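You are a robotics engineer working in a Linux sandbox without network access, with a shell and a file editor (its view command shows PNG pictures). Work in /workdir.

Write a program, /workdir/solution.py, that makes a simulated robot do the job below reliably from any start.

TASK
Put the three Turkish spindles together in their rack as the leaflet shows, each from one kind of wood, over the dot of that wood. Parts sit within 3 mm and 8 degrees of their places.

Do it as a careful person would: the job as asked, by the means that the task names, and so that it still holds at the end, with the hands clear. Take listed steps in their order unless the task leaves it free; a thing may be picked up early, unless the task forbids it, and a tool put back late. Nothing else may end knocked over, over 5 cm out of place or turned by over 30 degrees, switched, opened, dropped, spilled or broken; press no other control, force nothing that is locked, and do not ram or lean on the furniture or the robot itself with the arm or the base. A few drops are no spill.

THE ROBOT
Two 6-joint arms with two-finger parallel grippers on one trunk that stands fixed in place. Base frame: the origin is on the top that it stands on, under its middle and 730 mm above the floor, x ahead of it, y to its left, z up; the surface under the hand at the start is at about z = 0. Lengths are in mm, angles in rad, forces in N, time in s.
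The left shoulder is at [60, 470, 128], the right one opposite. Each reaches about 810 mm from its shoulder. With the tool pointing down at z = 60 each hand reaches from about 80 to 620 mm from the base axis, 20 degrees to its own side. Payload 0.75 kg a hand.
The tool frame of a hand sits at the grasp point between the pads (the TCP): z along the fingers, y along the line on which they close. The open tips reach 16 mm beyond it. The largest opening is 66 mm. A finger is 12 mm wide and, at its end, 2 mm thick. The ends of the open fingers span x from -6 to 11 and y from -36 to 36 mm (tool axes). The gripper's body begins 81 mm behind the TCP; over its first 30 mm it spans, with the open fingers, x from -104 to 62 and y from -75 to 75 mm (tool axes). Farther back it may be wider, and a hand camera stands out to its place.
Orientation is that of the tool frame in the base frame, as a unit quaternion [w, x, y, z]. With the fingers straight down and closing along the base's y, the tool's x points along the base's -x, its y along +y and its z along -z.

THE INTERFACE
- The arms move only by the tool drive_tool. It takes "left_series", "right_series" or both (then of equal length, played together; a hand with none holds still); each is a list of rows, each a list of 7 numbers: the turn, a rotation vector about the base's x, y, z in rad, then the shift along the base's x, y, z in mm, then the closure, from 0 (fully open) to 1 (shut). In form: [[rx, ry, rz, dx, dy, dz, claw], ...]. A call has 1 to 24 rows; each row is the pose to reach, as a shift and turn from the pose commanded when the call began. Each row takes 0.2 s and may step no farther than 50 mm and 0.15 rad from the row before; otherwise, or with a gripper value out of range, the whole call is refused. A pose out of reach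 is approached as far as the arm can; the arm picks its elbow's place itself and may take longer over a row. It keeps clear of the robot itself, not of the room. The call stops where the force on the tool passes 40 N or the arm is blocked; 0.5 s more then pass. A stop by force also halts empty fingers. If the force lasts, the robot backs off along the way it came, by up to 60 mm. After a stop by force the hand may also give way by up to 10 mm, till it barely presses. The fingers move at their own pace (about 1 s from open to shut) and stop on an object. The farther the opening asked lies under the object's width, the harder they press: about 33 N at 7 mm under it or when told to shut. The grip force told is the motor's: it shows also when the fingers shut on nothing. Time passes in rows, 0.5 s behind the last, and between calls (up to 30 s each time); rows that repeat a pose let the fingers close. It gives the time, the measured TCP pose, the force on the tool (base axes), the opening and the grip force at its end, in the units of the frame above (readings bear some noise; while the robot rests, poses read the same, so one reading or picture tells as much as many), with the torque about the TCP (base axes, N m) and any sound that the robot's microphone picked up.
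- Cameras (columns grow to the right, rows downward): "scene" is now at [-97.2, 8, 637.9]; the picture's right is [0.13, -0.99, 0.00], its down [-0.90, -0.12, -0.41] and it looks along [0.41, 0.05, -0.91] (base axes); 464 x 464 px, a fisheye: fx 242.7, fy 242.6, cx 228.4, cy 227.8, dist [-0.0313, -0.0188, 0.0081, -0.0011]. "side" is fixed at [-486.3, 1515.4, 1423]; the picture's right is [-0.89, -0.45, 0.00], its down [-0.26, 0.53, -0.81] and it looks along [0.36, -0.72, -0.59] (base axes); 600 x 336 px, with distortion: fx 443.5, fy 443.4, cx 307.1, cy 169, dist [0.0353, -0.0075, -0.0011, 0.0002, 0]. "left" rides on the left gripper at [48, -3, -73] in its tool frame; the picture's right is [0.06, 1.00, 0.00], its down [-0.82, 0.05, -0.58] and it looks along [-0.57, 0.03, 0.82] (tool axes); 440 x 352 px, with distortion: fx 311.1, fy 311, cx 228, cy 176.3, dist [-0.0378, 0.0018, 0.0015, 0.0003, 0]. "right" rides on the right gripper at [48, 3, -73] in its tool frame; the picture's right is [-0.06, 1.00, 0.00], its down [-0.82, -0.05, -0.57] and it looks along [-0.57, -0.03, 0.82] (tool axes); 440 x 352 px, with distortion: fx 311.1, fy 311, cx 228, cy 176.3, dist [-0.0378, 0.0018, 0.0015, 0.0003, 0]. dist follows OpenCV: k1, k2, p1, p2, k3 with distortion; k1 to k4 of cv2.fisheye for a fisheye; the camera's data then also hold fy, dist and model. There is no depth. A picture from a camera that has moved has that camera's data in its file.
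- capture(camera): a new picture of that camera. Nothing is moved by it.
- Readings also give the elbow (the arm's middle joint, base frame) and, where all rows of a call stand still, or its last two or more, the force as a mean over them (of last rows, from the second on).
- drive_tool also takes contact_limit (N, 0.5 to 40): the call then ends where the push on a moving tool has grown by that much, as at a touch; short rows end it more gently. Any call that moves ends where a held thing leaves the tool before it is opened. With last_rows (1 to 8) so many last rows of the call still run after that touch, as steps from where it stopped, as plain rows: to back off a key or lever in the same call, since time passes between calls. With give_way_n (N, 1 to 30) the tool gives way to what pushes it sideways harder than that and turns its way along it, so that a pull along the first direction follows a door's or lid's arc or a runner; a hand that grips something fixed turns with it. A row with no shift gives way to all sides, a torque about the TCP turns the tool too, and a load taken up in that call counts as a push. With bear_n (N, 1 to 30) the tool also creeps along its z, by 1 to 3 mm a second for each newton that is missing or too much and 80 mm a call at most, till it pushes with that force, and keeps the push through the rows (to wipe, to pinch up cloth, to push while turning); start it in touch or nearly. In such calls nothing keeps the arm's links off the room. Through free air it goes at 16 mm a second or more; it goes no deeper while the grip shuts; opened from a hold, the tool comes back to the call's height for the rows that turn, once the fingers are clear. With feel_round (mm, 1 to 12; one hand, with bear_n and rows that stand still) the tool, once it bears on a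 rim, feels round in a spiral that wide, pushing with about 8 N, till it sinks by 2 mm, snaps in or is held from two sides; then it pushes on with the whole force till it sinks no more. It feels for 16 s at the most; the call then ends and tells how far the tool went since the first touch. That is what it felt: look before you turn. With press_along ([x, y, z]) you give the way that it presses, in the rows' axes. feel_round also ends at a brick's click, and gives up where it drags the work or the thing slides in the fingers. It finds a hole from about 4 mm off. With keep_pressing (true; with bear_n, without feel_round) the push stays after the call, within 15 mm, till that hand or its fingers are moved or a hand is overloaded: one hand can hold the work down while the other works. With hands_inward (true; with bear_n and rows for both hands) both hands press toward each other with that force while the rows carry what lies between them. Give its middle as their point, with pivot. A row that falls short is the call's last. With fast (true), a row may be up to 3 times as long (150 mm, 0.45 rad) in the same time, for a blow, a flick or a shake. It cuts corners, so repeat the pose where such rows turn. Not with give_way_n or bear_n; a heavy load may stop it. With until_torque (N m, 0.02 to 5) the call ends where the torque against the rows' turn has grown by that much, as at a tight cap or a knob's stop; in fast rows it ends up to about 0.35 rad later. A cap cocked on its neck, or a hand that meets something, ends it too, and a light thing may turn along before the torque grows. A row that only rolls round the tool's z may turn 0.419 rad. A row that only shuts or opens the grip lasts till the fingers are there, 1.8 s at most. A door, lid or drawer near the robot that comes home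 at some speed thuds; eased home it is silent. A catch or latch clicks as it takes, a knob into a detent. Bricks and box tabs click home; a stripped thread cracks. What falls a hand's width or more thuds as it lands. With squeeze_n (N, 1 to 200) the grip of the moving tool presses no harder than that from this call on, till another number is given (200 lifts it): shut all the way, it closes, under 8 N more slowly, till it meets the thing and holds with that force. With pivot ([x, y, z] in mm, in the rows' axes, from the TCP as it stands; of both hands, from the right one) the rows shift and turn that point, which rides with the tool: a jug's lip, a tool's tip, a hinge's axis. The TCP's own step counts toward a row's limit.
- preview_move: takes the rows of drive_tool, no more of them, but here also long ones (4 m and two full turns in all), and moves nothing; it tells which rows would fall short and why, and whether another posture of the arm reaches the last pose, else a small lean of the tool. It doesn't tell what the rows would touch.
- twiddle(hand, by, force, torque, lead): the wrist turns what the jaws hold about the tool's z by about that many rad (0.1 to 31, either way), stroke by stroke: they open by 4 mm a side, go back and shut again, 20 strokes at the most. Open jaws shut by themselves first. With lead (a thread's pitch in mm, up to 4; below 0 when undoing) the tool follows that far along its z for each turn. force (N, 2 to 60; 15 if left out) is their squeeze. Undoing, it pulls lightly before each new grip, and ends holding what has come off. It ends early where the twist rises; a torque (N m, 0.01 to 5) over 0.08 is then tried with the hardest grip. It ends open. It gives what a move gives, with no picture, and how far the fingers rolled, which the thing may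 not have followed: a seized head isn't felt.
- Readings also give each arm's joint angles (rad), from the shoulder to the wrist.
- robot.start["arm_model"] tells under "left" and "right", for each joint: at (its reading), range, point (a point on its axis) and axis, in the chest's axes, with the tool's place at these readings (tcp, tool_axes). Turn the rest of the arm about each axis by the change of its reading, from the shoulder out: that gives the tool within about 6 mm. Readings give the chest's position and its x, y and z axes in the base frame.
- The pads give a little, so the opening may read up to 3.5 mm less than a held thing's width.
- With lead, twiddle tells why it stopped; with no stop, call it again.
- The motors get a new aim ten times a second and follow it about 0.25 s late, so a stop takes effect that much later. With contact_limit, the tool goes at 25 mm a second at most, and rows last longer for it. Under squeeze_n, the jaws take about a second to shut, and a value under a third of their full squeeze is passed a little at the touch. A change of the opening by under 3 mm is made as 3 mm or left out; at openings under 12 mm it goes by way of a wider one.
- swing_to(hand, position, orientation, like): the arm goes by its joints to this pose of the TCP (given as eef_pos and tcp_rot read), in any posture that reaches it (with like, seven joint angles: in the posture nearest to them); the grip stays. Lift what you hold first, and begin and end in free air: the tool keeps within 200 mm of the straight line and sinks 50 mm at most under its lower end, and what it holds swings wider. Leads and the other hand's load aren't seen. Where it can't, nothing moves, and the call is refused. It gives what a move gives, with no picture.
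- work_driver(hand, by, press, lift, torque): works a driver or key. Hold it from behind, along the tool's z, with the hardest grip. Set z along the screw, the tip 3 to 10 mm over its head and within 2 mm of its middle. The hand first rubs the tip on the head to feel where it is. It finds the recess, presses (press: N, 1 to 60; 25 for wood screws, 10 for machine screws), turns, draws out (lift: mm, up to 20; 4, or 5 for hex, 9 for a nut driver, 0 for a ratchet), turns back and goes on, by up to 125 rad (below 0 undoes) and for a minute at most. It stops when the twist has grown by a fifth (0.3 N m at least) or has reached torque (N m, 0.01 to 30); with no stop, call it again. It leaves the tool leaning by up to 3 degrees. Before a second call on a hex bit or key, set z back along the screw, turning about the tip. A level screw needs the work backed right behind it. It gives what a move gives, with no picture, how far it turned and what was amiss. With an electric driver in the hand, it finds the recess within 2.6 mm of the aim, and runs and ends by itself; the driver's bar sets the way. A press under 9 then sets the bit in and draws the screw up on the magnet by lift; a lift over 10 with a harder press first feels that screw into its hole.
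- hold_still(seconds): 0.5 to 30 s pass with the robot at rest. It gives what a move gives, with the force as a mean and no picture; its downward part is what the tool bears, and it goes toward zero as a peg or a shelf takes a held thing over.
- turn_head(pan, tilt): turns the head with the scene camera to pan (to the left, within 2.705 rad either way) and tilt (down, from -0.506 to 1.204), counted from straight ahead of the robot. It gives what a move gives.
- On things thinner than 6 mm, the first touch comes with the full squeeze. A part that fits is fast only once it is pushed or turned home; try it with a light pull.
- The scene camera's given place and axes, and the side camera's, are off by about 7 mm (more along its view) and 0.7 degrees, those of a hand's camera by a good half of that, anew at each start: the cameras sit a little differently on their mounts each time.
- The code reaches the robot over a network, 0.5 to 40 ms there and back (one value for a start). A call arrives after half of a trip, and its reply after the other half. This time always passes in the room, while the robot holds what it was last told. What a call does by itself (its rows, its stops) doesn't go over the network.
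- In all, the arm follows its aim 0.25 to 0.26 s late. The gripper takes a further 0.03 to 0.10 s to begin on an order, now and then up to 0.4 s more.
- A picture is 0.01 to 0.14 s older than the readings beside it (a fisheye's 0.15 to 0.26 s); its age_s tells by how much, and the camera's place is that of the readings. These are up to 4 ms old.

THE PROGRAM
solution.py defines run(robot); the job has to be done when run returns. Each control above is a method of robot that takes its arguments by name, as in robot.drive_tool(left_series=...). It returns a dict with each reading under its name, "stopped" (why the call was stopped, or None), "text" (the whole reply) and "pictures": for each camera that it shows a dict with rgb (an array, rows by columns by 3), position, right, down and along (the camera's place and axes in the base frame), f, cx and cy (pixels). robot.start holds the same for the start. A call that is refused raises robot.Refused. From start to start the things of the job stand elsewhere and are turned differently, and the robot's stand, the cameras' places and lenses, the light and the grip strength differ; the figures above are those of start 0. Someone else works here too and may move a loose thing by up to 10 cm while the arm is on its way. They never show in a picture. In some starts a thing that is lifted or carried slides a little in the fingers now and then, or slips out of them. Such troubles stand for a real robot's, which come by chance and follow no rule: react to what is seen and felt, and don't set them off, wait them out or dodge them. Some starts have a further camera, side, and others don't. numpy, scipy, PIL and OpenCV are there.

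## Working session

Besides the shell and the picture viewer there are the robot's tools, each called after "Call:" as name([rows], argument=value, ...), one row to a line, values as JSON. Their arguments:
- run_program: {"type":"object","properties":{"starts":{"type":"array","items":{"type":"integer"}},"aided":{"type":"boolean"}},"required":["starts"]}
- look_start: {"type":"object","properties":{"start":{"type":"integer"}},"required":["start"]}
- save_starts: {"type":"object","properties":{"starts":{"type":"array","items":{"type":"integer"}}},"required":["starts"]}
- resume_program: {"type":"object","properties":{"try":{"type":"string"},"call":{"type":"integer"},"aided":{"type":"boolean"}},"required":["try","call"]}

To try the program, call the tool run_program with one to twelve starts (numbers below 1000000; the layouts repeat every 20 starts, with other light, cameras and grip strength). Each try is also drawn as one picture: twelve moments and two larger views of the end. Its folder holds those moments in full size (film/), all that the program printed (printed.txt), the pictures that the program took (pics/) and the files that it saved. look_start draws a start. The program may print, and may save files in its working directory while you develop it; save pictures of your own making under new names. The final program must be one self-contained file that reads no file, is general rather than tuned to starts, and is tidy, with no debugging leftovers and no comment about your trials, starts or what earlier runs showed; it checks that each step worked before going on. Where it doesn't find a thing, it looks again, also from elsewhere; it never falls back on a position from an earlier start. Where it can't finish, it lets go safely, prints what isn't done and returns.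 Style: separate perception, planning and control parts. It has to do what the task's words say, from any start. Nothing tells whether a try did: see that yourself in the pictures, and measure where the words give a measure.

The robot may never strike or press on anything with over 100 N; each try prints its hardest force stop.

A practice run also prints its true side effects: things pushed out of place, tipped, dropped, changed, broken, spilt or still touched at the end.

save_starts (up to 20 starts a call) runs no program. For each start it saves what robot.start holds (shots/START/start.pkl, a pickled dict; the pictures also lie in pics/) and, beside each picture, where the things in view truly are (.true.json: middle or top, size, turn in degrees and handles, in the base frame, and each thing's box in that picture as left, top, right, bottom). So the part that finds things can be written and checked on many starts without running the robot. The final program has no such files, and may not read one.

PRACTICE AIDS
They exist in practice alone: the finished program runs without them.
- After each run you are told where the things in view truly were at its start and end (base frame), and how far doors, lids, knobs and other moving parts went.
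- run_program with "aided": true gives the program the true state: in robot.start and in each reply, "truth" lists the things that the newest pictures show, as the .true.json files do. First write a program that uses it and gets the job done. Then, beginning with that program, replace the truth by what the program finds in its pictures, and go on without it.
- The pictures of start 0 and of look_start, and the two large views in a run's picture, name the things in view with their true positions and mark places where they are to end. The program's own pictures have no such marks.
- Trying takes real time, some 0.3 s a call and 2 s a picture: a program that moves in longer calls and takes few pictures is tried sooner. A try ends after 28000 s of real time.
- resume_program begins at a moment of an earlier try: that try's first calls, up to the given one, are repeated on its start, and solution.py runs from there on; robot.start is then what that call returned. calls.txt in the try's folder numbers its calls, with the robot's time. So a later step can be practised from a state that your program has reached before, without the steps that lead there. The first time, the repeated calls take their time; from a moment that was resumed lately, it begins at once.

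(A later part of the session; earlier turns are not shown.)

Call:
run_program(starts=[200,201,203,205,206,208,210,212,229,234,237,222])

```text
start 200: the program ran to its end; ended at 1001 s after 700 calls; force stops 0; side effects: none; picture: runs/021_start200/film.png
truly, at the start (base frame, mm): walnut thick arm middle [320.0, 277.0, 19.0], turned 84.0 degrees; walnut thin arm middle [275.0, -310.0, 19.0], turned -90.0 degrees; walnut shaft middle [406.0, -264.0, 72.0], turned -90.0 degrees; padauk thick arm middle [431.0, 74.0, 19.0], turned -131.0 degrees; padauk thin arm middle [275.0, -210.0, 19.0], turned -90.0 degrees; padauk shaft middle [404.0, -324.0, 72.0], turned -90.0 degrees; maple thick arm middle [195.0, 140.0, 19.0], turned 18.0 degrees; maple thin arm middle [275.0, -260.0, 19.0], turned -90.0 degrees; maple shaft middle [406.0, -204.0, 72.0], turned -90.0 degrees; spindle rack middle [315.0, 20.0, 68.0], turned -90.0 degrees; spindle rack kit board middle [335.0, 20.0, 27.0], turned -90.0 degrees; spindle rack leaflet middle [621.0, 20.0, 213.0], turned -90.0 degrees
truly, at the end (base frame, mm): walnut thick arm middle [315.0, 132.0, 125.0], turned -90.0 degrees; walnut thin arm middle [315.0, 132.0, 125.0], turned -90.0 degrees; walnut shaft middle [315.0, 132.0, 106.0], turned -158.0 degrees; padauk thick arm middle [315.0, 20.0, 125.0], turned -90.0 degrees; padauk thin arm middle [315.0, 20.0, 125.0], turned -90.0 degrees; padauk shaft middle [316.0, 20.0, 106.0], turned -40.0 degrees; maple thick arm middle [315.0, -92.0, 125.0], turned 90.0 degrees; maple thin arm middle [315.0, -92.0, 125.0], turned -90.0 degrees; maple shaft middle [316.0, -92.0, 106.0], turned -150.0 degrees
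Note: the maple thick arm has slid in the fingers.

start 201: the program ran to its end; ended at 986 s after 708 calls; force stops 0; side effects: none; picture: runs/021_start201/film.png
truly, at the start (base frame, mm): walnut thick arm middle [184.0, 293.0, 19.0], turned 48.0 degrees; walnut thin arm middle [275.0, -310.0, 19.0], turned -90.0 degrees; walnut shaft middle [406.0, -264.0, 72.0], turned -90.0 degrees; padauk thick arm middle [171.0, 192.0, 19.0], turned 137.0 degrees; padauk thin arm middle [275.0, -210.0, 19.0], turned -90.0 degrees; padauk shaft middle [404.0, -324.0, 72.0], turned -90.0 degrees; maple thick arm middle [438.0, 173.0, 19.0], turned 130.0 degrees; maple thin arm middle [275.0, -260.0, 19.0], turned -90.0 degrees; maple shaft middle [406.0, -204.0, 72.0], turned -90.0 degrees; spindle rack middle [315.0, 20.0, 68.0], turned -90.0 degrees; spindle rack kit board middle [335.0, 20.0, 27.0], turned -90.0 degrees; spindle rack leaflet middle [621.0, 20.0, 213.0], turned -90.0 degrees
truly, at the end (base frame, mm): walnut thick arm middle [315.0, 132.0, 125.0], turned 90.0 degrees; walnut thin arm middle [315.0, 132.0, 125.0], turned -90.0 degrees; walnut shaft middle [316.0, 132.0, 106.0], turned -51.0 degrees; padauk thick arm middle [315.0, 20.0, 125.0], turned 90.0 degrees; padauk thin arm middle [315.0, 20.0, 125.0], turned -90.0 degrees; padauk shaft middle [315.0, 19.0, 106.0], turned -69.0 degrees; maple thick arm middle [315.0, -92.0, 125.0], turned 90.0 degrees; maple thin arm middle [316.0, -92.0, 125.0], turned -90.0 degrees; maple shaft middle [316.0, -92.0, 106.0], turned -162.0 degrees
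Note: the walnut thick arm has been moved.
Note: the walnut thick arm is not where it was.
Note: the left arm was stopped: stopped (left hand): the held thing left the tool; the commanded pose is now the measured one.
Note: the padauk thick arm slipped from the fingers.

start 203: the program ran to its end; ended at 1026 s after 728 calls; force stops 0; side effects: none; picture: runs/021_start203/film.png
truly, at the start (base frame, mm): walnut thick arm middle [292.0, 307.0, 19.0], turned -73.0 degrees; walnut thin arm middle [275.0, -410.0, 19.0], turned -90.0 degrees; walnut shaft middle [406.0, -364.0, 72.0], turned -90.0 degrees; padauk thick arm middle [396.0, 251.0, 19.0], turned 78.0 degrees; padauk thin arm middle [275.0, -310.0, 19.0], turned -90.0 degrees; padauk shaft middle [404.0, -424.0, 72.0], turned -90.0 degrees; maple thick arm middle [197.0, 245.0, 19.0], turned -50.0 degrees; maple thin arm middle [275.0, -360.0, 19.0], turned -90.0 degrees; maple shaft middle [406.0, -304.0, 72.0], turned -90.0 degrees; spindle rack middle [315.0, -80.0, 68.0], turned -90.0 degrees; spindle rack kit board middle [335.0, -80.0, 27.0], turned -90.0 degrees; spindle rack leaflet middle [621.0, -80.0, 213.0], turned -90.0 degrees
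truly, at the end (base frame, mm): walnut thick arm middle [316.0, 32.0, 125.0], turned 90.0 degrees; walnut thin arm middle [315.0, 32.0, 125.0], turned 91.0 degrees; walnut shaft middle [315.0, 32.0, 106.0], turned -160.0 degrees; padauk thick arm middle [316.0, -80.0, 125.0], turned 90.0 degrees; padauk thin arm middle [315.0, -80.0, 125.0], turned -91.0 degrees; padauk shaft middle [316.0, -80.0, 106.0], turned -80.0 degrees; maple thick arm middle [315.0, -192.0, 125.0], turned -90.0 degrees; maple thin arm middle [316.0, -192.0, 125.0], turned -90.0 degrees; maple shaft middle [316.0, -192.0, 106.0], turned -158.0 degrees; spindle rack middle [315.0, -80.0, 68.0], turned -90.0 degrees

start 205: the program ran to its end; ended at 968 s after 685 calls; force stops 0; side effects: none; picture: runs/021_start205/film.png
truly, at the start (base frame, mm): walnut thick arm middle [438.0, 268.0, 19.0], turned 90.0 degrees; walnut thin arm middle [275.0, -360.0, 19.0], turned -90.0 degrees; walnut shaft middle [406.0, -314.0, 72.0], turned -90.0 degrees; padauk thick arm middle [445.0, 25.0, 19.0], turned 2.0 degrees; padauk thin arm middle [275.0, -260.0, 19.0], turned -90.0 degrees; padauk shaft middle [404.0, -374.0, 72.0], turned -90.0 degrees; maple thick arm middle [259.0, 297.0, 19.0], turned 48.0 degrees; maple thin arm middle [275.0, -310.0, 19.0], turned -90.0 degrees; maple shaft middle [406.0, -254.0, 72.0], turned -90.0 degrees; spindle rack middle [315.0, -30.0, 68.0], turned -90.0 degrees; spindle rack kit board middle [335.0, -30.0, 27.0], turned -90.0 degrees; spindle rack leaflet middle [621.0, -30.0, 213.0], turned -90.0 degrees
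truly, at the end (base frame, mm): walnut thick arm middle [315.0, 82.0, 125.0], turned 90.0 degrees; walnut thin arm middle [315.0, 82.0, 125.0], turned -90.0 degrees; walnut shaft middle [315.0, 82.0, 106.0], turned -150.0 degrees; padauk thick arm middle [315.0, -30.0, 125.0], turned -90.0 degrees; padauk thin arm middle [315.0, -30.0, 125.0], turned -91.0 degrees; padauk shaft middle [315.0, -31.0, 106.0], turned -71.0 degrees; maple thick arm middle [315.0, -142.0, 125.0], turned 90.0 degrees; maple thin arm middle [315.0, -143.0, 125.0], turned -90.0 degrees; maple shaft middle [316.0, -143.0, 106.0], turned -170.0 degrees

start 206: the program ran to its end; ended at 883 s after 655 calls; force stops 0; side effects: none; picture: runs/021_start206/film.png
truly, at the start (base frame, mm): walnut thick arm middle [173.0, 132.0, 19.0], turned 98.0 degrees; walnut thin arm middle [275.0, -310.0, 19.0], turned -90.0 degrees; walnut shaft middle [406.0, -264.0, 72.0], turned -90.0 degrees; padauk thick arm middle [433.0, 210.0, 19.0], turned 35.0 degrees; padauk thin arm middle [275.0, -210.0, 19.0], turned -90.0 degrees; padauk shaft middle [404.0, -324.0, 72.0], turned -90.0 degrees; maple thick arm middle [286.0, 364.0, 19.0], turned 156.0 degrees; maple thin arm middle [275.0, -260.0, 19.0], turned -90.0 degrees; maple shaft middle [406.0, -204.0, 72.0], turned -90.0 degrees; spindle rack middle [315.0, 20.0, 68.0], turned -90.0 degrees; spindle rack kit board middle [335.0, 20.0, 27.0], turned -90.0 degrees; spindle rack leaflet middle [621.0, 20.0, 213.0], turned -90.0 degrees
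truly, at the end (base frame, mm): walnut thick arm middle [315.0, 132.0, 125.0], turned 90.0 degrees; walnut thin arm middle [315.0, 133.0, 125.0], turned -90.0 degrees; walnut shaft middle [316.0, 133.0, 106.0], turned -134.0 degrees; padauk thick arm middle [315.0, 20.0, 125.0], turned -90.0 degrees; padauk thin arm middle [315.0, 20.0, 125.0], turned -90.0 degrees; padauk shaft middle [315.0, 20.0, 106.0], turned -40.0 degrees; maple thick arm middle [315.0, -92.0, 125.0], turned 90.0 degrees; maple thin arm middle [315.0, -91.0, 125.0], turned -90.0 degrees; maple shaft middle [315.0, -91.0, 106.0], turned -80.0 degrees
Note: the padauk thin arm has slid in the fingers.

start 208: the program ran to its end; ended at 988 s after 709 calls; force stops 0; side effects: none; picture: runs/021_start208/film.png
truly, at the start (base frame, mm): walnut thick arm middle [430.0, 91.0, 19.0], turned -109.0 degrees; walnut thin arm middle [275.0, -310.0, 19.0], turned -90.0 degrees; walnut shaft middle [406.0, -264.0, 72.0], turned -90.0 degrees; padauk thick arm middle [465.0, 272.0, 19.0], turned 166.0 degrees; padauk thin arm middle [275.0, -210.0, 19.0], turned -90.0 degrees; padauk shaft middle [404.0, -324.0, 72.0], turned -90.0 degrees; maple thick arm middle [192.0, 318.0, 19.0], turned -21.0 degrees; maple thin arm middle [275.0, -260.0, 19.0], turned -90.0 degrees; maple shaft middle [406.0, -204.0, 72.0], turned -90.0 degrees; spindle rack middle [315.0, 20.0, 68.0], turned -90.0 degrees; spindle rack kit board middle [335.0, 20.0, 27.0], turned -90.0 degrees; spindle rack leaflet middle [621.0, 20.0, 213.0], turned -90.0 degrees
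truly, at the end (base frame, mm): walnut thick arm middle [315.0, 132.0, 125.0], turned 90.0 degrees; walnut thin arm middle [315.0, 132.0, 125.0], turned -90.0 degrees; walnut shaft middle [315.0, 132.0, 106.0], turned -170.0 degrees; padauk thick arm middle [315.0, 20.0, 125.0], turned 90.0 degrees; padauk thin arm middle [315.0, 20.0, 125.0], turned -90.0 degrees; padauk shaft middle [315.0, 20.0, 106.0], turned -41.0 degrees; maple thick arm middle [315.0, -92.0, 125.0], turned -90.0 degrees; maple thin arm middle [315.0, -92.0, 125.0], turned -90.0 degrees; maple shaft middle [315.0, -91.0, 106.0], turned -83.0 degrees
Note: the left arm was stopped: stopped (left hand): the held thing left the tool; the commanded pose is now the measured one.
Note: the padauk thick arm slipped from the fingers.

start 210: the program ran to its end; ended at 921 s after 670 calls; force stops 0; side effects: none; picture: runs/021_start210/film.png
truly, at the start (base frame, mm): walnut thick arm middle [232.0, 301.0, 19.0], turned 108.0 degrees; walnut thin arm middle [275.0, -310.0, 19.0], turned -90.0 degrees; walnut shaft middle [406.0, -264.0, 72.0], turned -90.0 degrees; padauk thick arm middle [181.0, 101.0, 19.0], turned 163.0 degrees; padauk thin arm middle [275.0, -210.0, 19.0], turned -90.0 degrees; padauk shaft middle [404.0, -324.0, 72.0], turned -90.0 degrees; maple thick arm middle [447.0, 176.0, 19.0], turned -176.0 degrees; maple thin arm middle [275.0, -260.0, 19.0], turned -90.0 degrees; maple shaft middle [406.0, -204.0, 72.0], turned -90.0 degrees; spindle rack middle [315.0, 20.0, 68.0], turned -90.0 degrees; spindle rack kit board middle [335.0, 20.0, 27.0], turned -90.0 degrees; spindle rack leaflet middle [621.0, 20.0, 213.0], turned -90.0 degrees
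truly, at the end (base frame, mm): walnut thick arm middle [315.0, 132.0, 125.0], turned 90.0 degrees; walnut thin arm middle [315.0, 132.0, 125.0], turned -90.0 degrees; walnut shaft middle [315.0, 132.0, 106.0], turned -140.0 degrees; padauk thick arm middle [315.0, 20.0, 125.0], turned 90.0 degrees; padauk thin arm middle [315.0, 20.0, 125.0], turned -90.0 degrees; padauk shaft middle [315.0, 20.0, 106.0], turned -41.0 degrees; maple thick arm middle [315.0, -92.0, 125.0], turned 90.0 degrees; maple thin arm middle [314.0, -92.0, 125.0], turned -89.0 degrees; maple shaft middle [314.0, -92.0, 106.0], turned -79.0 degrees

start 212: the program ran to its end; ended at 960 s after 681 calls; force stops 0; side effects: none; picture: runs/021_start212/film.png
truly, at the start (base frame, mm): walnut thick arm middle [212.0, 9.0, 19.0], turned -63.0 degrees; walnut thin arm middle [275.0, -310.0, 19.0], turned -90.0 degrees; walnut shaft middle [406.0, -264.0, 72.0], turned -90.0 degrees; padauk thick arm middle [182.0, 342.0, 19.0], turned 67.0 degrees; padauk thin arm middle [275.0, -210.0, 19.0], turned -90.0 degrees; padauk shaft middle [404.0, -324.0, 72.0], turned -90.0 degrees; maple thick arm middle [327.0, 296.0, 19.0], turned 147.0 degrees; maple thin arm middle [275.0, -260.0, 19.0], turned -90.0 degrees; maple shaft middle [406.0, -204.0, 72.0], turned -90.0 degrees; spindle rack middle [315.0, 20.0, 68.0], turned -90.0 degrees; spindle rack kit board middle [335.0, 20.0, 27.0], turned -90.0 degrees; spindle rack leaflet middle [621.0, 20.0, 213.0], turned -90.0 degrees
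truly, at the end (base frame, mm): walnut thick arm middle [315.0, 132.0, 125.0], turned -90.0 degrees; walnut thin arm middle [315.0, 132.0, 125.0], turned -90.0 degrees; walnut shaft middle [315.0, 133.0, 106.0], turned -138.0 degrees; padauk thick arm middle [316.0, 20.0, 125.0], turned -90.0 degrees; padauk thin arm middle [315.0, 20.0, 125.0], turned -90.0 degrees; padauk shaft middle [316.0, 20.0, 106.0], turned -40.0 degrees; maple thick arm middle [315.0, -92.0, 125.0], turned 90.0 degrees; maple thin arm middle [315.0, -92.0, 125.0], turned -89.0 degrees; maple shaft middle [316.0, -93.0, 106.0], turned 132.0 degrees

start 229: the program ran to its end; ended at 1143 s after 788 calls; force stops 0; side effects: none; picture: runs/021_start229/film.png
truly, at the start (base frame, mm): walnut thick arm middle [496.0, 16.0, 19.0], turned -80.0 degrees; walnut thin arm middle [275.0, -410.0, 19.0], turned -90.0 degrees; walnut shaft middle [406.0, -364.0, 72.0], turned -90.0 degrees; padauk thick arm middle [293.0, 260.0, 19.0], turned 86.0 degrees; padauk thin arm middle [275.0, -310.0, 19.0], turned -90.0 degrees; padauk shaft middle [404.0, -424.0, 72.0], turned -90.0 degrees; maple thick arm middle [515.0, 231.0, 17.0], turned 142.0 degrees; maple thin arm middle [275.0, -360.0, 19.0], turned -90.0 degrees; maple shaft middle [406.0, -304.0, 72.0], turned -90.0 degrees; spindle rack middle [315.0, -80.0, 68.0], turned -90.0 degrees; spindle rack kit board middle [335.0, -80.0, 27.0], turned -90.0 degrees; spindle rack leaflet middle [621.0, -80.0, 213.0], turned -90.0 degrees
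truly, at the end (base frame, mm): walnut thick arm middle [315.0, 32.0, 125.0], turned 90.0 degrees; walnut thin arm middle [315.0, 32.0, 125.0], turned 90.0 degrees; walnut shaft middle [315.0, 32.0, 106.0], turned -160.0 degrees; padauk thick arm middle [315.0, -80.0, 125.0], turned 90.0 degrees; padauk thin arm middle [315.0, -80.0, 125.0], turned -91.0 degrees; padauk shaft middle [315.0, -80.0, 106.0], turned -51.0 degrees; maple thick arm middle [315.0, -192.0, 125.0], turned 90.0 degrees; maple thin arm middle [315.0, -192.0, 125.0], turned -90.0 degrees; maple shaft middle [315.0, -191.0, 106.0], turned -19.0 degrees; spindle rack middle [315.0, -80.0, 68.0], turned -90.0 degrees
Note: the grip on the walnut thin arm failed.
Note: the walnut thin arm has slid in the fingers.

start 234: the program ran to its end; ended at 1420 s after 905 calls; force stops 0; side effects: none; picture: runs/021_start234/film.png
truly, at the start (base frame, mm): walnut thick arm middle [323.0, 414.0, 19.0], turned 33.0 degrees; walnut thin arm middle [275.0, -260.0, 19.0], turned -90.0 degrees; walnut shaft middle [406.0, -214.0, 72.0], turned -90.0 degrees; padauk thick arm middle [244.0, 305.0, 19.0], turned 146.0 degrees; padauk thin arm middle [275.0, -160.0, 19.0], turned -90.0 degrees; padauk shaft middle [404.0, -274.0, 72.0], turned -90.0 degrees; maple thick arm middle [472.0, 410.0, 19.0], turned -4.0 degrees; maple thin arm middle [275.0, -210.0, 19.0], turned -90.0 degrees; maple shaft middle [406.0, -154.0, 72.0], turned -90.0 degrees; spindle rack middle [315.0, 70.0, 68.0], turned -90.0 degrees; spindle rack kit board middle [335.0, 70.0, 27.0], turned -90.0 degrees; spindle rack leaflet middle [621.0, 70.0, 213.0], turned -90.0 degrees
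truly, at the end (base frame, mm): walnut thick arm middle [315.0, 182.0, 125.0], turned -89.0 degrees; walnut thin arm middle [315.0, 182.0, 125.0], turned -88.0 degrees; walnut shaft middle [315.0, 182.0, 106.0], turned -132.0 degrees; padauk thick arm middle [315.0, 70.0, 125.0], turned 90.0 degrees; padauk thin arm middle [315.0, 70.0, 125.0], turned 90.0 degrees; padauk shaft middle [315.0, 70.0, 106.0], turned -166.0 degrees; maple thick arm middle [315.0, -42.0, 125.0], turned -90.0 degrees; maple thin arm middle [315.0, -41.0, 125.0], turned -90.0 degrees; maple shaft middle [315.0, -41.0, 106.0], turned -82.0 degrees; spindle rack middle [315.0, 70.0, 68.0], turned -90.0 degrees
Note: the walnut thick arm has been moved.
Note: the walnut thick arm is not where it was.
Note: the walnut thin arm is not where it was.
Note: the walnut thin arm is not where it was.
Note: the maple thin arm is not where it was.
Note: the maple thin arm is not where it was.
Note: the maple thin arm is not where it was.

start 237: the program ran to its end; ended at 1031 s after 709 calls; force stops 0; side effects: none; picture: runs/021_start237/film.png
truly, at the start (base frame, mm): walnut thick arm middle [200.0, 261.0, 19.0], turned 139.0 degrees; walnut thin arm middle [275.0, -260.0, 19.0], turned -90.0 degrees; walnut shaft middle [406.0, -214.0, 72.0], turned -90.0 degrees; padauk thick arm middle [284.0, 387.0, 19.0], turned 89.0 degrees; padauk thin arm middle [275.0, -160.0, 19.0], turned -90.0 degrees; padauk shaft middle [404.0, -274.0, 72.0], turned -90.0 degrees; maple thick arm middle [476.0, 315.0, 19.0], turned 81.0 degrees; maple thin arm middle [275.0, -210.0, 19.0], turned -90.0 degrees; maple shaft middle [406.0, -154.0, 72.0], turned -90.0 degrees;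 spindle rack middle [315.0, 70.0, 68.0], turned -90.0 degrees; spindle rack kit board middle [335.0, 70.0, 27.0], turned -90.0 degrees; spindle rack leaflet middle [621.0, 70.0, 213.0], turned -90.0 degrees
truly, at the end (base frame, mm): walnut thick arm middle [315.0, 182.0, 125.0], turned 90.0 degrees; walnut thin arm middle [315.0, 182.0, 125.0], turned -90.0 degrees; walnut shaft middle [315.0, 182.0, 106.0], turned -128.0 degrees; padauk thick arm middle [315.0, 70.0, 125.0], turned 90.0 degrees; padauk thin arm middle [315.0, 70.0, 125.0], turned 90.0 degrees; padauk shaft middle [315.0, 71.0, 106.0], turned -175.0 degrees; maple thick arm middle [315.0, -42.0, 125.0], turned 90.0 degrees; maple thin arm middle [315.0, -41.0, 125.0], turned -90.0 degrees; maple shaft middle [315.0, -41.0, 106.0], turned -81.0 degrees

start 222: the program ran to its end; ended at 1087 s after 762 calls; force stops 0; side effects: none; picture: runs/021_start222/film.png
truly, at the start (base frame, mm): walnut thick arm middle [485.0, 65.0, 19.0], turned 78.0 degrees; walnut thin arm middle [275.0, -360.0, 19.0], turned -90.0 degrees; walnut shaft middle [406.0, -314.0, 72.0], turned -90.0 degrees; padauk thick arm middle [284.0, 328.0, 19.0], turned -65.0 degrees; padauk thin arm middle [275.0, -260.0, 19.0], turned -90.0 degrees; padauk shaft middle [404.0, -374.0, 72.0], turned -90.0 degrees; maple thick arm middle [200.0, 173.0, 19.0], turned -107.0 degrees; maple thin arm middle [275.0, -310.0, 19.0], turned -90.0 degrees; maple shaft middle [406.0, -254.0, 72.0], turned -90.0 degrees; spindle rack middle [315.0, -30.0, 68.0], turned -90.0 degrees; spindle rack kit board middle [335.0, -30.0, 27.0], turned -90.0 degrees; spindle rack leaflet middle [621.0, -30.0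, 213.0], turned -90.0 degrees
truly, at the end (base frame, mm): walnut thick arm middle [315.0, 82.0, 125.0], turned -90.0 degrees; walnut thin arm middle [315.0, 82.0, 125.0], turned -90.0 degrees; walnut shaft middle [316.0, 83.0, 106.0], turned -60.0 degrees; padauk thick arm middle [315.0, -30.0, 125.0], turned -90.0 degrees; padauk thin arm middle [315.0, -30.0, 125.0], turned -90.0 degrees; padauk shaft middle [316.0, -30.0, 106.0], turned -41.0 degrees; maple thick arm middle [315.0, -142.0, 125.0], turned 90.0 degrees; maple thin arm middle [315.0, -142.0, 125.0], turned -89.0 degrees; maple shaft middle [315.0, -142.0, 106.0], turned -30.0 degrees
```

```bash
cd /workdir && for s in 234 229 201 208; do echo "== $s"; cat runs/021_start$s/printed.txt | cut -c1-220 | head -40; done; echo; for d in runs/021_*; do echo $d $(tail -1 $d/printed.txt | cut -c1-160); done; ls runs/021_start234
```

```text
== 234
Note: the walnut thick arm has been moved.
Note: the walnut thick arm is not where it was.
Note: the walnut thin arm is not where it was.
Note: the walnut thin arm is not where it was.
Note: the maple thin arm is not where it was.
Note: the maple thin arm is not where it was.
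Note: the maple thin arm is not where it was.
== 229
Note: the grip on the walnut thin arm failed.
Note: the walnut thin arm has slid in the fingers.
== 201
Note: the walnut thick arm has been moved.
Note: the walnut thick arm is not where it was.
Note: the left arm was stopped: stopped (left hand): the held thing left the tool; the commanded pose is now the measured one.
Note: the padauk thick arm slipped from the fingers.
== 208
Note: the left arm was stopped: stopped (left hand): the held thing left the tool; the commanded pose is now the measured one.
Note: the padauk thick arm slipped from the fingers.

runs/021_start200 Note: the maple thick arm has slid in the fingers.
runs/021_start201 Note: the padauk thick arm slipped from the fingers.
runs/021_start203
runs/021_start205
runs/021_start206 Note: the padauk thin arm has slid in the fingers.
runs/021_start208 Note: the padauk thick arm slipped from the fingers.
runs/021_start210
runs/021_start212
runs/021_start222
runs/021_start229 Note: the walnut thin arm has slid in the fingers.
runs/021_start234 Note: the maple thin arm is not where it was.
runs/021_start237
calls.txt
film
film.png
pics
printed.txt
solution.py
```

View /workdir/runs/021_start234/film.png

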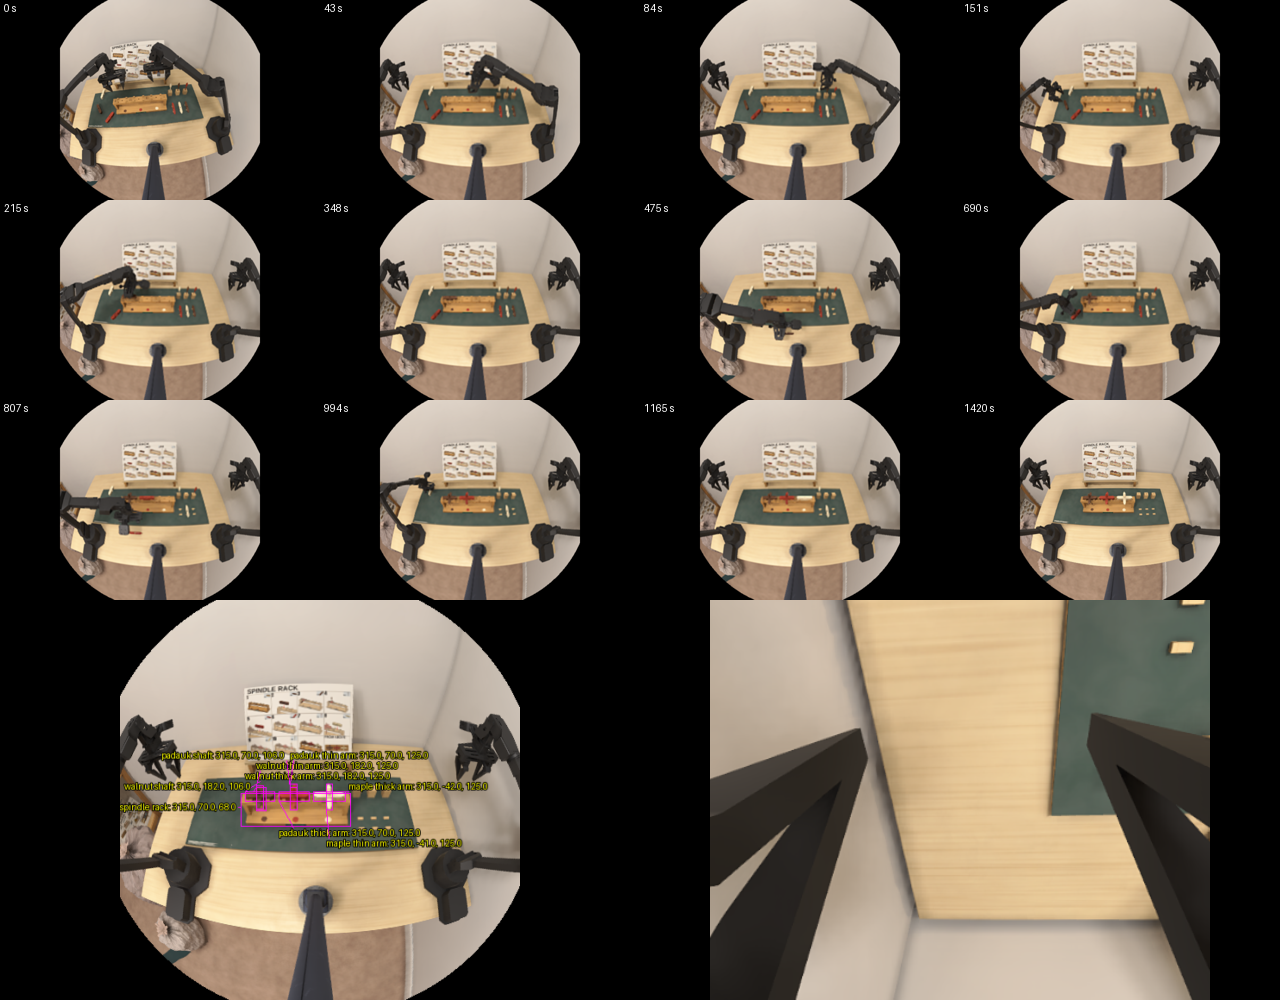

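```bash
cd /workdir && grep -n "not where it was" -B32 -A14 solution.py | sed -n 1,140p; ls runs/021_start234/pics | wc -l; ls runs/021_start234/pics | head -20; head -5 runs/021_start234/calls.txt
```

```text
1898-            body.located &= body.parent not in (scene.world, *scene.blocks)
1899-        if not any(self.scan(aims, near, eyes, True) for aims in (grid((-130, 110), 375), inner)):
1900-            raise Trouble('a part is not to be seen')
1901-
1902-    def scan(self, aims, near, eyes, thorough):
1903-        """Looks at places on the table, from a point outward; tells if all parts are now found.
1904-
1905-        What a thorough scan finds may be faint, so it gets a close look at once.
1906-        """
1907-        patch = np.array([(x, y, 20) for x in (-60, 0, 60) for y in (-60, 0, 60)])
1908-        for aim in sorted(aims, key=lambda aim: np.linalg.norm(aim - near)):
1909-            missing = [part for part in self.scene.parts if not part.located]
1910-            if arm := self.view(aim + patch, 310, eyes):
1911-                self.scene.search_parts(self.look(arm), thorough)
1912-            for part in missing:
1913-                if thorough and part.located:
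1914-                    self.attempt(self.inspect, part)
1915-            if all(part.located for part in missing):
1916-                return True
1917-        return False
1918-
1919-    def look(self, arm):
1920-        """A picture from a hand, after which its load and the rack are known afresh."""
1921-        scene, rack, part, picture = self.scene, self.scene.rack, arm.load, arm.picture()
1922-        if part:
1923-            self.feel_load(arm)
1924-            part.inspected = bool(
1925-                scene.observe(picture, part, part.grip_doubt(1, 0.04), part.grip_doubt(6, 0.3)))
1926-        if not (scene.observe(picture, rack, rack.level_doubt(1.5, 0.006))
1927-                or scene.expected(picture, rack) < 80
1928-                or scene.observe(picture, rack, rack.level_doubt(8, 0.04))):
1929-            self.rack_known = False
1930:            raise Trouble('the rack is not where it was')
1931-        return picture
1932-
1933-    def feel_load(self, arm):
1934-        part = arm.load
1935-        if arm.hand.opening < arm.grasp.width - 5:
1936-            self.let_go(arm)
1937-            part.located = False
1938-            raise Trouble(f'the {part} slipped from the fingers')
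1939-
1940-    def follow(self, part, picture, turns=()):
1941-        """Finds a part that is not held again near where it was."""
1942-        doubts = part.rest_doubts()
1943-        if part.parent is self.scene.rack and self.planner.off_line(part)[0] < 2:
1944-            doubts = THREADED_DOUBTS.get(part.kind, doubts)
1945-        return self.scene.observe(picture, part, *doubts, turns=turns, least=0.6,
1946-                                  credit=0.8 if self.is_seated(part) else 0.98)
1947-
1948-    def look_at_seat(self, arm):
1949-        """Looks at the held part and at what is in the rack of its spindle."""
1950-        scene, picture = self.scene, self.look(arm)
1951-        for other in scene.racked(arm.load.wood):
1952-            if not scene.observe(picture, other) and scene.expected(picture, other) > 40:
1953-                other.inspected = False
1954-
1955-    def inspect(self, part):
1956-        """Looks at a part closely from two sides; one that fails to show twice counts as lost."""
1957-        may_be_rolled = part.parent is self.scene.world and part.kind != 'shaft'
1958-        eyes, results, turns = [], [], [rot_x(math.pi / 2)] * may_be_rolled
1959-        while results.count(True) < 2:
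1960-            arm = self.view(apply(part.pose(), part.shape.core), 190, eyes, but=part)
1961-            if arm is None:
1962-                break
1963-            results.append(bool(self.follow(part, self.look(arm), turns)))
1964-            if results.count(False) == 2 or self.scene.sunk(part) > BOARD_TOP + 4:
1965-                self.scene.lose(part)
1966:                raise Trouble(f'the {part} is not where it was')
1967-        part.inspected = True
1968-
1969-    # ----- handling -----
1970-
1971-    def come_to(self, arm, tool, posture):
1972-        """Brings the tool to a pose near things, from free air above it."""
1973-        hover, q = self.planner.hover(arm.hand, tool, posture, arm.load)
1974-        self.travel(arm, q)
1975-        arm.way_back = [hover]
1976-
1977-    def withdraw(self, arm):
1978-        """Takes the hand out into free air along the way that was noted."""
1979-        way, arm.way_back = arm.way_back, []
1980-        if way:
502
000_left.json
000_left.png
000_right.json
000_right.png
000_scene.json
000_scene.png
000_side.json
000_side.png
004_scene.json
004_scene.png
008_left.json
008_left.png
011_left.json
011_left.png
015_left.json
015_left.png
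017_left.json
017_left.png
020_left.json
020_left.png
1 1.6 s swing_to
2 3.6 s swing_to
3 4.7 s turn_head
4 4.8 s capture
5 10.4 s drive_tool
```

```bash
cd /workdir && awk '{print}' runs/021_start234/calls.txt | grep -n -i capture | awk 'NR>25 && NR<110' | cut -c1-120; cat w/mont.py
```

```text
63:63 108.0 s capture
65:65 113.5 s capture
68:68 120.0 s capture
70:70 126.8 s capture
72:72 130.8 s capture
74:74 133.0 s capture
76:76 139.0 s capture
78:78 144.1 s capture
80:80 151.2 s capture
82:82 154.5 s capture
87:87 161.7 s capture
92:92 167.3 s capture
94:94 169.5 s capture
96:96 171.5 s capture
98:98 177.7 s capture
100:100 181.3 s capture
106:106 190.0 s capture
108:108 192.7 s capture
110:110 195.2 s capture
113:113 198.1 s capture
115:115 200.0 s capture
119:119 203.9 s capture
122:122 208.0 s capture
127:127 215.4 s capture
131:131 219.9 s capture
138:138 228.9 s capture
140:140 231.9 s capture
143:143 234.7 s capture
145:145 236.8 s capture
147:147 238.7 s capture
149:149 245.5 s capture
151:151 250.3 s capture
153:153 255.7 s capture
155:155 259.6 s capture
157:157 265.1 s capture
159:159 271.8 s capture
161:161 278.8 s capture
163:163 285.1 s capture
165:165 289.2 s capture
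167:167 293.8 s capture
169:169 300.0 s capture
171:171 304.4 s capture
173:173 308.6 s capture
176:176 313.2 s capture
179:179 320.1 s capture
181:181 324.0 s capture
184:184 329.8 s capture
187:187 337.3 s capture
190:190 342.1 s capture
193:193 349.8 s capture
196:196 354.0 s capture
199:199 359.7 s capture
202:202 368.0 s capture
205:205 374.2 s capture
208:208 380.9 s capture
211:211 386.1 s capture
214:214 390.7 s capture
218:218 398.1 s capture
220:220 403.8 s capture
223:223 408.4 s capture
225:225 413.6 s capture
227:227 418.5 s capture
229:229 420.1 s capture
235:235 428.5 s capture
237:237 431.2 s capture
239:239 433.6 s capture
242:242 436.5 s capture
244:244 438.5 s capture
247:247 442.6 s capture
258:258 460.9 s capture
261:261 465.5 s capture
268:268 475.4 s capture
270:270 478.0 s capture
273:273 482.2 s capture
276:276 485.3 s capture
278:278 487.3 s capture
281:281 489.9 s capture
283:283 492.9 s capture
286:286 496.6 s capture
299:299 515.7 s capture
306:306 524.2 s capture
308:308 527.2 s capture
313:313 533.4 s capture
315:315 535.6 s capture
import sys,cv2,numpy as np
out=sys.argv[1]; cols=int(sys.argv[2]); sc=float(sys.argv[3]); fs=sys.argv[4:]
ims=[]
for f in fs:
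    rot=f.endswith('@'); f=f.rstrip('@')
    i=cv2.imread(f)
    if rot: i=np.ascontiguousarray(i[::-1,::-1])
    i=cv2.resize(i,None,fx=sc,fy=sc,interpolation=cv2.INTER_CUBIC)
    cv2.putText(i,f.split('/')[-1][:-4],(3,14),0,0.5,(0,255,255),1); ims.append(i)
H=max(i.shape[0] for i in ims); W=max(i.shape[1] for i in ims)
rows=(len(ims)+cols-1)//cols
M=np.zeros((rows*H,cols*W,3),np.uint8)
for k,i in enumerate(ims): M[k//cols*H:k//cols*H+i.shape[0],k%cols*W:k%cols*W+i.shape[1]]=i
cv2.imwrite(out,M)
```

```bash
cd /workdir && P=runs/021_start234/pics; fs=$(ls $P/*.png | awk -F/ '{n=$NF+0; if (n>=150 && n<=232) print}'); python w/mont.py w/m234.png 7 0.55 $fs; echo $fs | wc -w
```

```text
28
```

View /workdir/w/m234.png

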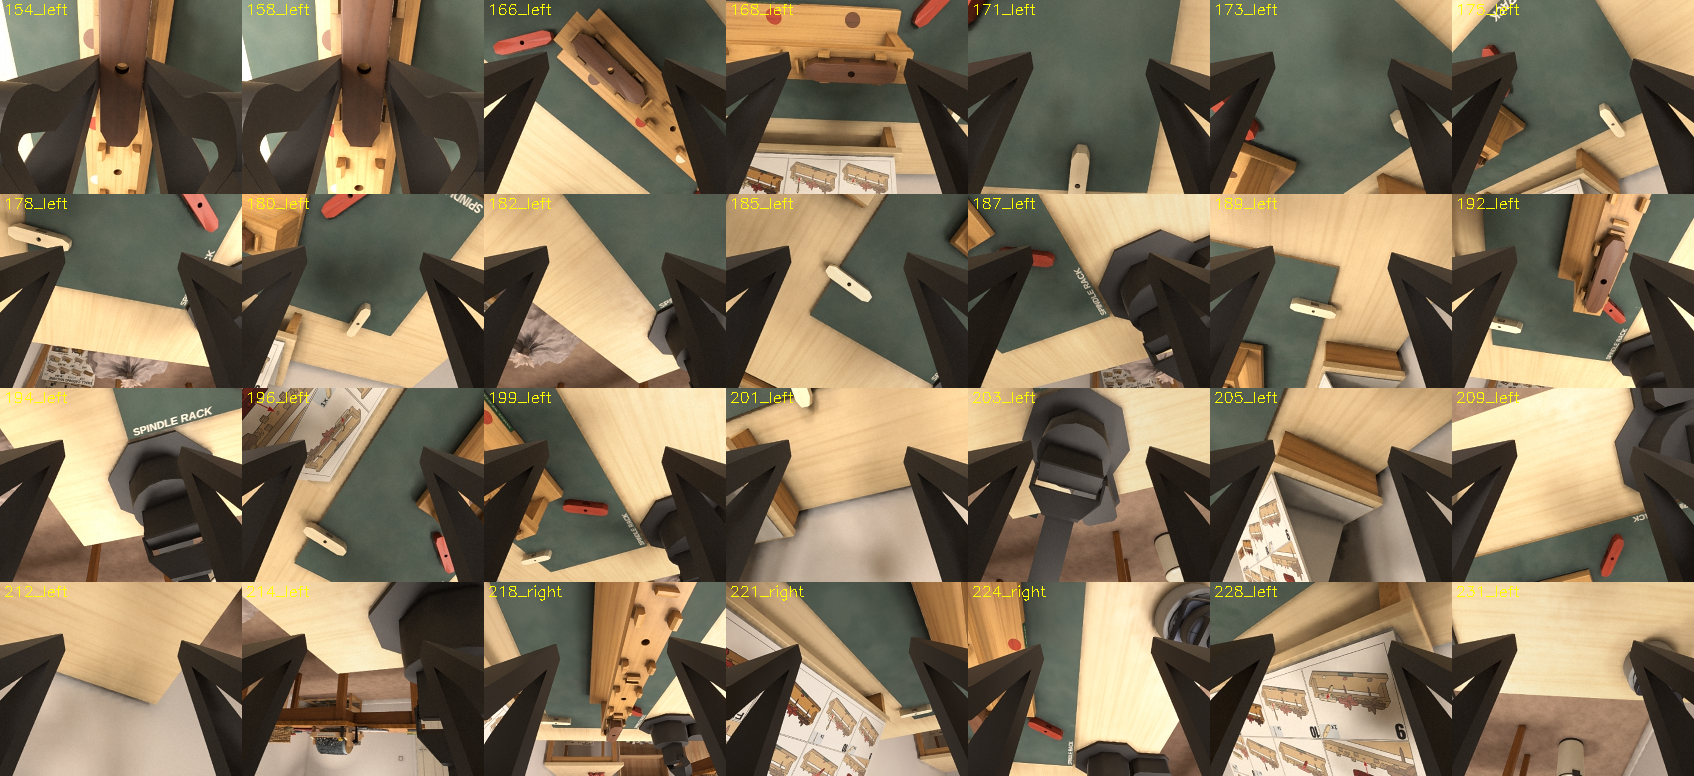

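```bash
cd /workdir && sed -n 1790,1901p solution.py; cat w/dev.py | head -80; cat w/research.py
```

```text
NEAR_ENOUGH = {'thick arm': 1.6, 'thin arm': 0.8, 'shaft': 2.0}
HEAD_AIMS = ((0.0, 0.95), (0.25, 1.05), (-0.25, 0.85))
SECONDS_PER_SPINDLE = 900
TRIES_PER_GRASP = 4


class Job:
    def __init__(self, robot):
        self.robot = robot
        self.scene = Scene()
        self.planner = Planner(self.scene)
        self.arms = {side: Arm(robot, hand) for side, hand in self.scene.hands.items()}
        self.rack_known = False
        self.relayed = set()
        self.setbacks = Counter()
        self.seconds_spent = Counter()

    # ----- moving about -----

    def travel(self, arm, posture):
        for other in self.arms.values():
            if other is not arm:
                self.park(other)
        for q in self.planner.route(arm.hand, posture, arm.load):
            arm.swing(q)

    def park(self, arm):
        pose = shift(260, -440 * MIRROR[arm.side], 300) @ TOOL_DOWN
        posture = joint_solutions(arm.side, pose)[0]
        if abs(arm.q - posture).max() > 0.1:
            for q in self.planner.route(arm.hand, posture, arm.load):
                arm.swing(q)

    def view(self, points, distance, eyes, but=None, arms=None):
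        """Takes a free hand to where its camera sees the points; notes that place in the eyes."""
        arms = arms or [arm for arm in self.arms.values() if not arm.load]
        for farther in (0, 50, 100):
            options = [(cost, arm, q) for arm in arms for cost, q in
                       self.planner.viewpoints(arm.hand, points, distance + farther, but, eyes)]
            if options:
                break
        else:
            return None
        _, arm, posture = min(options, key=lambda option: option[0])
        self.travel(arm, posture)
        if arm.hand.opening < FULL_OPENING - 3:
            arm.grip(FULL_OPENING)
        eyes.append(arm.hand.camera.pose()[:3, 3])
        return arm

    # ----- looking -----

    def overview(self, *furniture):
        """Locates pieces of furniture from the head, with both arms out of the way."""
        for arm in self.arms.values():
            self.park(arm)
        for pan, tilt in HEAD_AIMS:
            self.robot.turn_head(pan=pan, tilt=tilt)
            data = self.robot.capture(camera='scene')['pictures']['scene']
            axes = Rotation.from_matrix(np.c_[data['right'], data['down'], data['along']])
            head = Node(self.scene.belief, None, frame(axes.as_matrix(), data['position']),
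                        doubt(0.012, (6, 6, 10)))
            picture = Picture(data, head)
            furniture = [body for body in furniture
                         if not self.scene.search_furniture(picture, body)]
            if not furniture:
                return
        raise Trouble(f'the {furniture[0]} is not to be seen')

    def get_ready(self):
        self.overview(self.scene.rack, self.scene.board, self.scene.stand)
        for arm in self.arms.values():
            for opening in (46, 26, FULL_OPENING):
                arm.grip(opening)
                self.scene.calibrate(arm.picture(masked=False), arm.hand)
            self.study_rack(arm)

    def study_rack(self, arm):
        """Looks at the rack from several sides, which also tells the arm's errors."""
        rack, eyes = self.scene.rack, []
        for y in (120, 0, 120, 40):
            points = apply(rack.pose(), [(0, -y * MIRROR[arm.side], PLATE_TOP + 1)])
            if self.view(points, 200, eyes, arms=[arm]) and self.scene.observe(arm.picture(), rack):
                self.rack_known = True

    def find_rack_again(self):
        self.overview(self.scene.rack)
        self.study_rack(next(arm for arm in self.arms.values() if not arm.load))
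        for part in self.scene.parts:
            part.inspected = False

    def search(self, near=None):
        """Searches the table for the missing parts, in ever wider rounds and at last afresh."""
        scene, eyes, board = self.scene, [], self.scene.board.pose()

        def grid(xs, far):
            return [apply(board, (x, y, 0)) for x in xs for y in range(-far, far + 1, 150)]

        inner, outer = grid((-85, 85), 375), grid((-190, 0, 160), 450)
        rim = grid((-310, 290), 525)
        if near is None:
            near = apply(board, (0, 900, 0))
            rounds = ((inner, False), (outer, True), (rim, True))
        else:
            rounds = (([near * (1, 1, 0)] * 2, True), (outer + rim, True))
        if any(self.scan(aims, near, eyes, thorough) for aims, thorough in rounds):
            return
        for body in (*scene.parts, *scene.blocks):
            body.located &= body.parent not in (scene.world, *scene.blocks)
        if not any(self.scan(aims, near, eyes, True) for aims in (grid((-130, 110), 375), inner)):
            raise Trouble('a part is not to be seen')



# ---------------- development harness ----------------
import pickle, time, traceback, sys
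np.set_printoptions(precision=2, suppress=True, linewidth=200)
WALL = {}; T0 = time.time(); LOG = []; SHOT = [0]; REC = [None]; JOB = [None]
BASE = [0]
def ncall(): return BASE[0] + sum(1 for l in LOG if l[0] not in ('start', 'state'))
def say(*a): print(f'[{ncall()}]', *a)
class Recorder:
    def __init__(self, robot):
        self._r = robot; self.start = robot.start; self.Refused = robot.Refused; self.truth = {}; self.last = robot.start; REC[0] = self
        LOG.append(('start', {}, robot.start)); self._truth(robot.start)
    def _truth(self, r):
        for t in r.get('truth') or []: self.truth[t['name']] = t
    def __getattr__(self, name):
        def call(**kw):
            t0 = time.time()
            try: r = getattr(self._r, name)(**kw)
            except self.Refused as e:
                LOG.append((name, kw, None)); say('REFUSED', name, e); raise
            LOG.append((name, kw, r)); self._truth(r); WALL[name] = WALL.get(name, 0) + time.time() - t0
            if name != 'capture': self.last = r
            if r.get('stopped'): say('STOPPED', r['stopped'])
            return r
        return call
def overlay(picture, items, label, fname=None):
    im = cv2.resize(picture.rgb[..., ::-1], None, fx=1.5, fy=1.5, interpolation=cv2.INTER_CUBIC)
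    for shape, pose, occ in items:
        for u in Outline(picture, shape, pose, occ).pixels: cv2.circle(im, tuple(np.int32(((u + .5) * 1.5 - .5) * 16)), 11, (0, 255, 0), -1, cv2.LINE_AA, 4)
    cv2.putText(im, label, (4, im.shape[0] - 8), 0, 0.55, (0, 255, 255), 1, cv2.LINE_AA)
    cv2.imwrite(fname or f'o{ncall():04d}.jpg', im)
def show(picture, label=''):
    sc = JOB[0].scene
    overlay(picture, [(b.shape, b.pose(picture.camera), sc.occluders(picture, b)) for b in sc.bodies() if b is not sc.stand], label)
def error(body):
    t = REC[0].truth.get('spindle rack' if body.kind == 'rack' else str(body))
    if not t: return ''
    p = apply(body.pose(), (0, 0, 58.5 if body.kind == 'rack' else 0))
    up = abs(body.pose()[2, :3])
    return 'err %s tilt %.0f/%s' % ((p - t['centre']).round(1), math.degrees(math.acos(min(1, up.max()))), t.get('tilt'))
def dump(): pickle.dump(LOG, open('log.pkl', 'wb'))
def wrap(cls, name, after):
    f = getattr(cls, name)
    def g(self, *a, **k):
        r = f(self, *a, **k); after(self, r, *a, **k); return r
    setattr(cls, name, g)
VERBOSE = True
def _obs(self, fit, picture, body, *d, **k):
    if VERBOSE:
        if fit: say('  obs', body, 'sup %.2f n %.0f step %.1f' % (fit.support, fit.amount, np.linalg.norm(fit.step)), error(body))
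        else:
            n = Outline(picture, body.shape, body.pose(picture.camera), self.occluders(picture, body)).weights.sum()
            if n > 10: say('  obs', body, 'FAILED n %.0f' % n)
    show(picture)
wrap(Scene, 'observe', _obs)
def _loc(self, r, picture, body, s):
    say('located', body, body.pose()[:3, 3].round(0), 'up', body.pose()[2, :3].round(2), 'sup %.2f n %.0f' % (s.fit.support, s.fit.amount), error(body))
wrap(Scene, 'locate', _loc)
wrap(Scene, 'search_parts', lambda self, r, picture, t: show(picture))

class _P(pickle.Pickler):
    def persistent_id(self, o):
        if isinstance(o, Recorder): return ('robot', 0)
        if isinstance(o, Shape):
            for k, v in SHAPES.items():
                if v is o: return ('shape', k)
        if isinstance(o, type) and globals().get(o.__name__) is o and o.__module__ == Job.__module__: return ('class', o.__name__)
class _U(pickle.Unpickler):
    def persistent_load(self, p): return REC[0] if p[0] == 'robot' else SHAPES[p[1]] if p[0] == 'shape' else globals()[p[1]]
def load_snapshot(path): return _U(open(path, 'rb')).load()
_advance = Job.advance
def _adv(self, part):
    _P(open(f's{ncall():04d}.pkl', 'wb')).dump(self); return _advance(self, part)
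Job.advance = _adv
def _glide(self, r, *t, **k):
    if not k.get('free', True) and VERBOSE:
        d = untwist(t[-1] @ inverse(self.pose())); say('   push%s miss' % (len(t) if len(t) > 1 else ''), (t[-1][:3, 3] - self.pose()[:3, 3]).round(1), (d[:3] * 1000).round(0), 'F', REC[0].last[self.side + '_ft_force'])
wrap(Arm, 'glide', _glide)
wrap(Arm, 'settle', lambda self, r, *a, **k: VERBOSE and say('   settled %.2f' % r))
"""research.py RUN lo hi thorough: feeds the logged pictures to search_parts"""
from off import *
run,lo,hi,th=sys.argv[1],int(sys.argv[2]),int(sys.argv[3]),int(sys.argv[4])
job=snap(run,lo); C=calls(run); sc=job.scene; print('from',job.at,'missing',[str(p) for p in sc.parts if not p.located])
TR={}
for i in range(1,hi):
    n,k,r=C[i]
    for t in (r or {}).get('truth') or []: TR[t['name']]=t
    if r is None or i<=job.at: continue
    if n!='capture':
        for a in job.arms.values(): a._read(r)
        continue
    if k['camera']=='scene': continue
    arm=job.arms[k['camera']]
    class R: capture=staticmethod(lambda camera: r)
    arm.robot=R; t0=time.process_time()
    missing=[p for p in sc.parts if not p.located]
    pic=job.look(arm); sc.search_parts(pic,bool(th))
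    print(i,'%.1fs'%(time.process_time()-t0),[(str(p),p.pose()[:3,3].round(0),p.pose()[2,:3].round(2),np.round(TR[str(p)]['centre']) if str(p) in TR else None) for p in missing if p.located])
    if any(p.located for p in missing): overlay(pic,[(p.shape,p.pose(pic.camera),sc.occluders(pic,p)) for p in missing if p.located],str(i),f'r{run[-3:]}_{i}.jpg')
    if all(p.located for p in sc.parts): break
```

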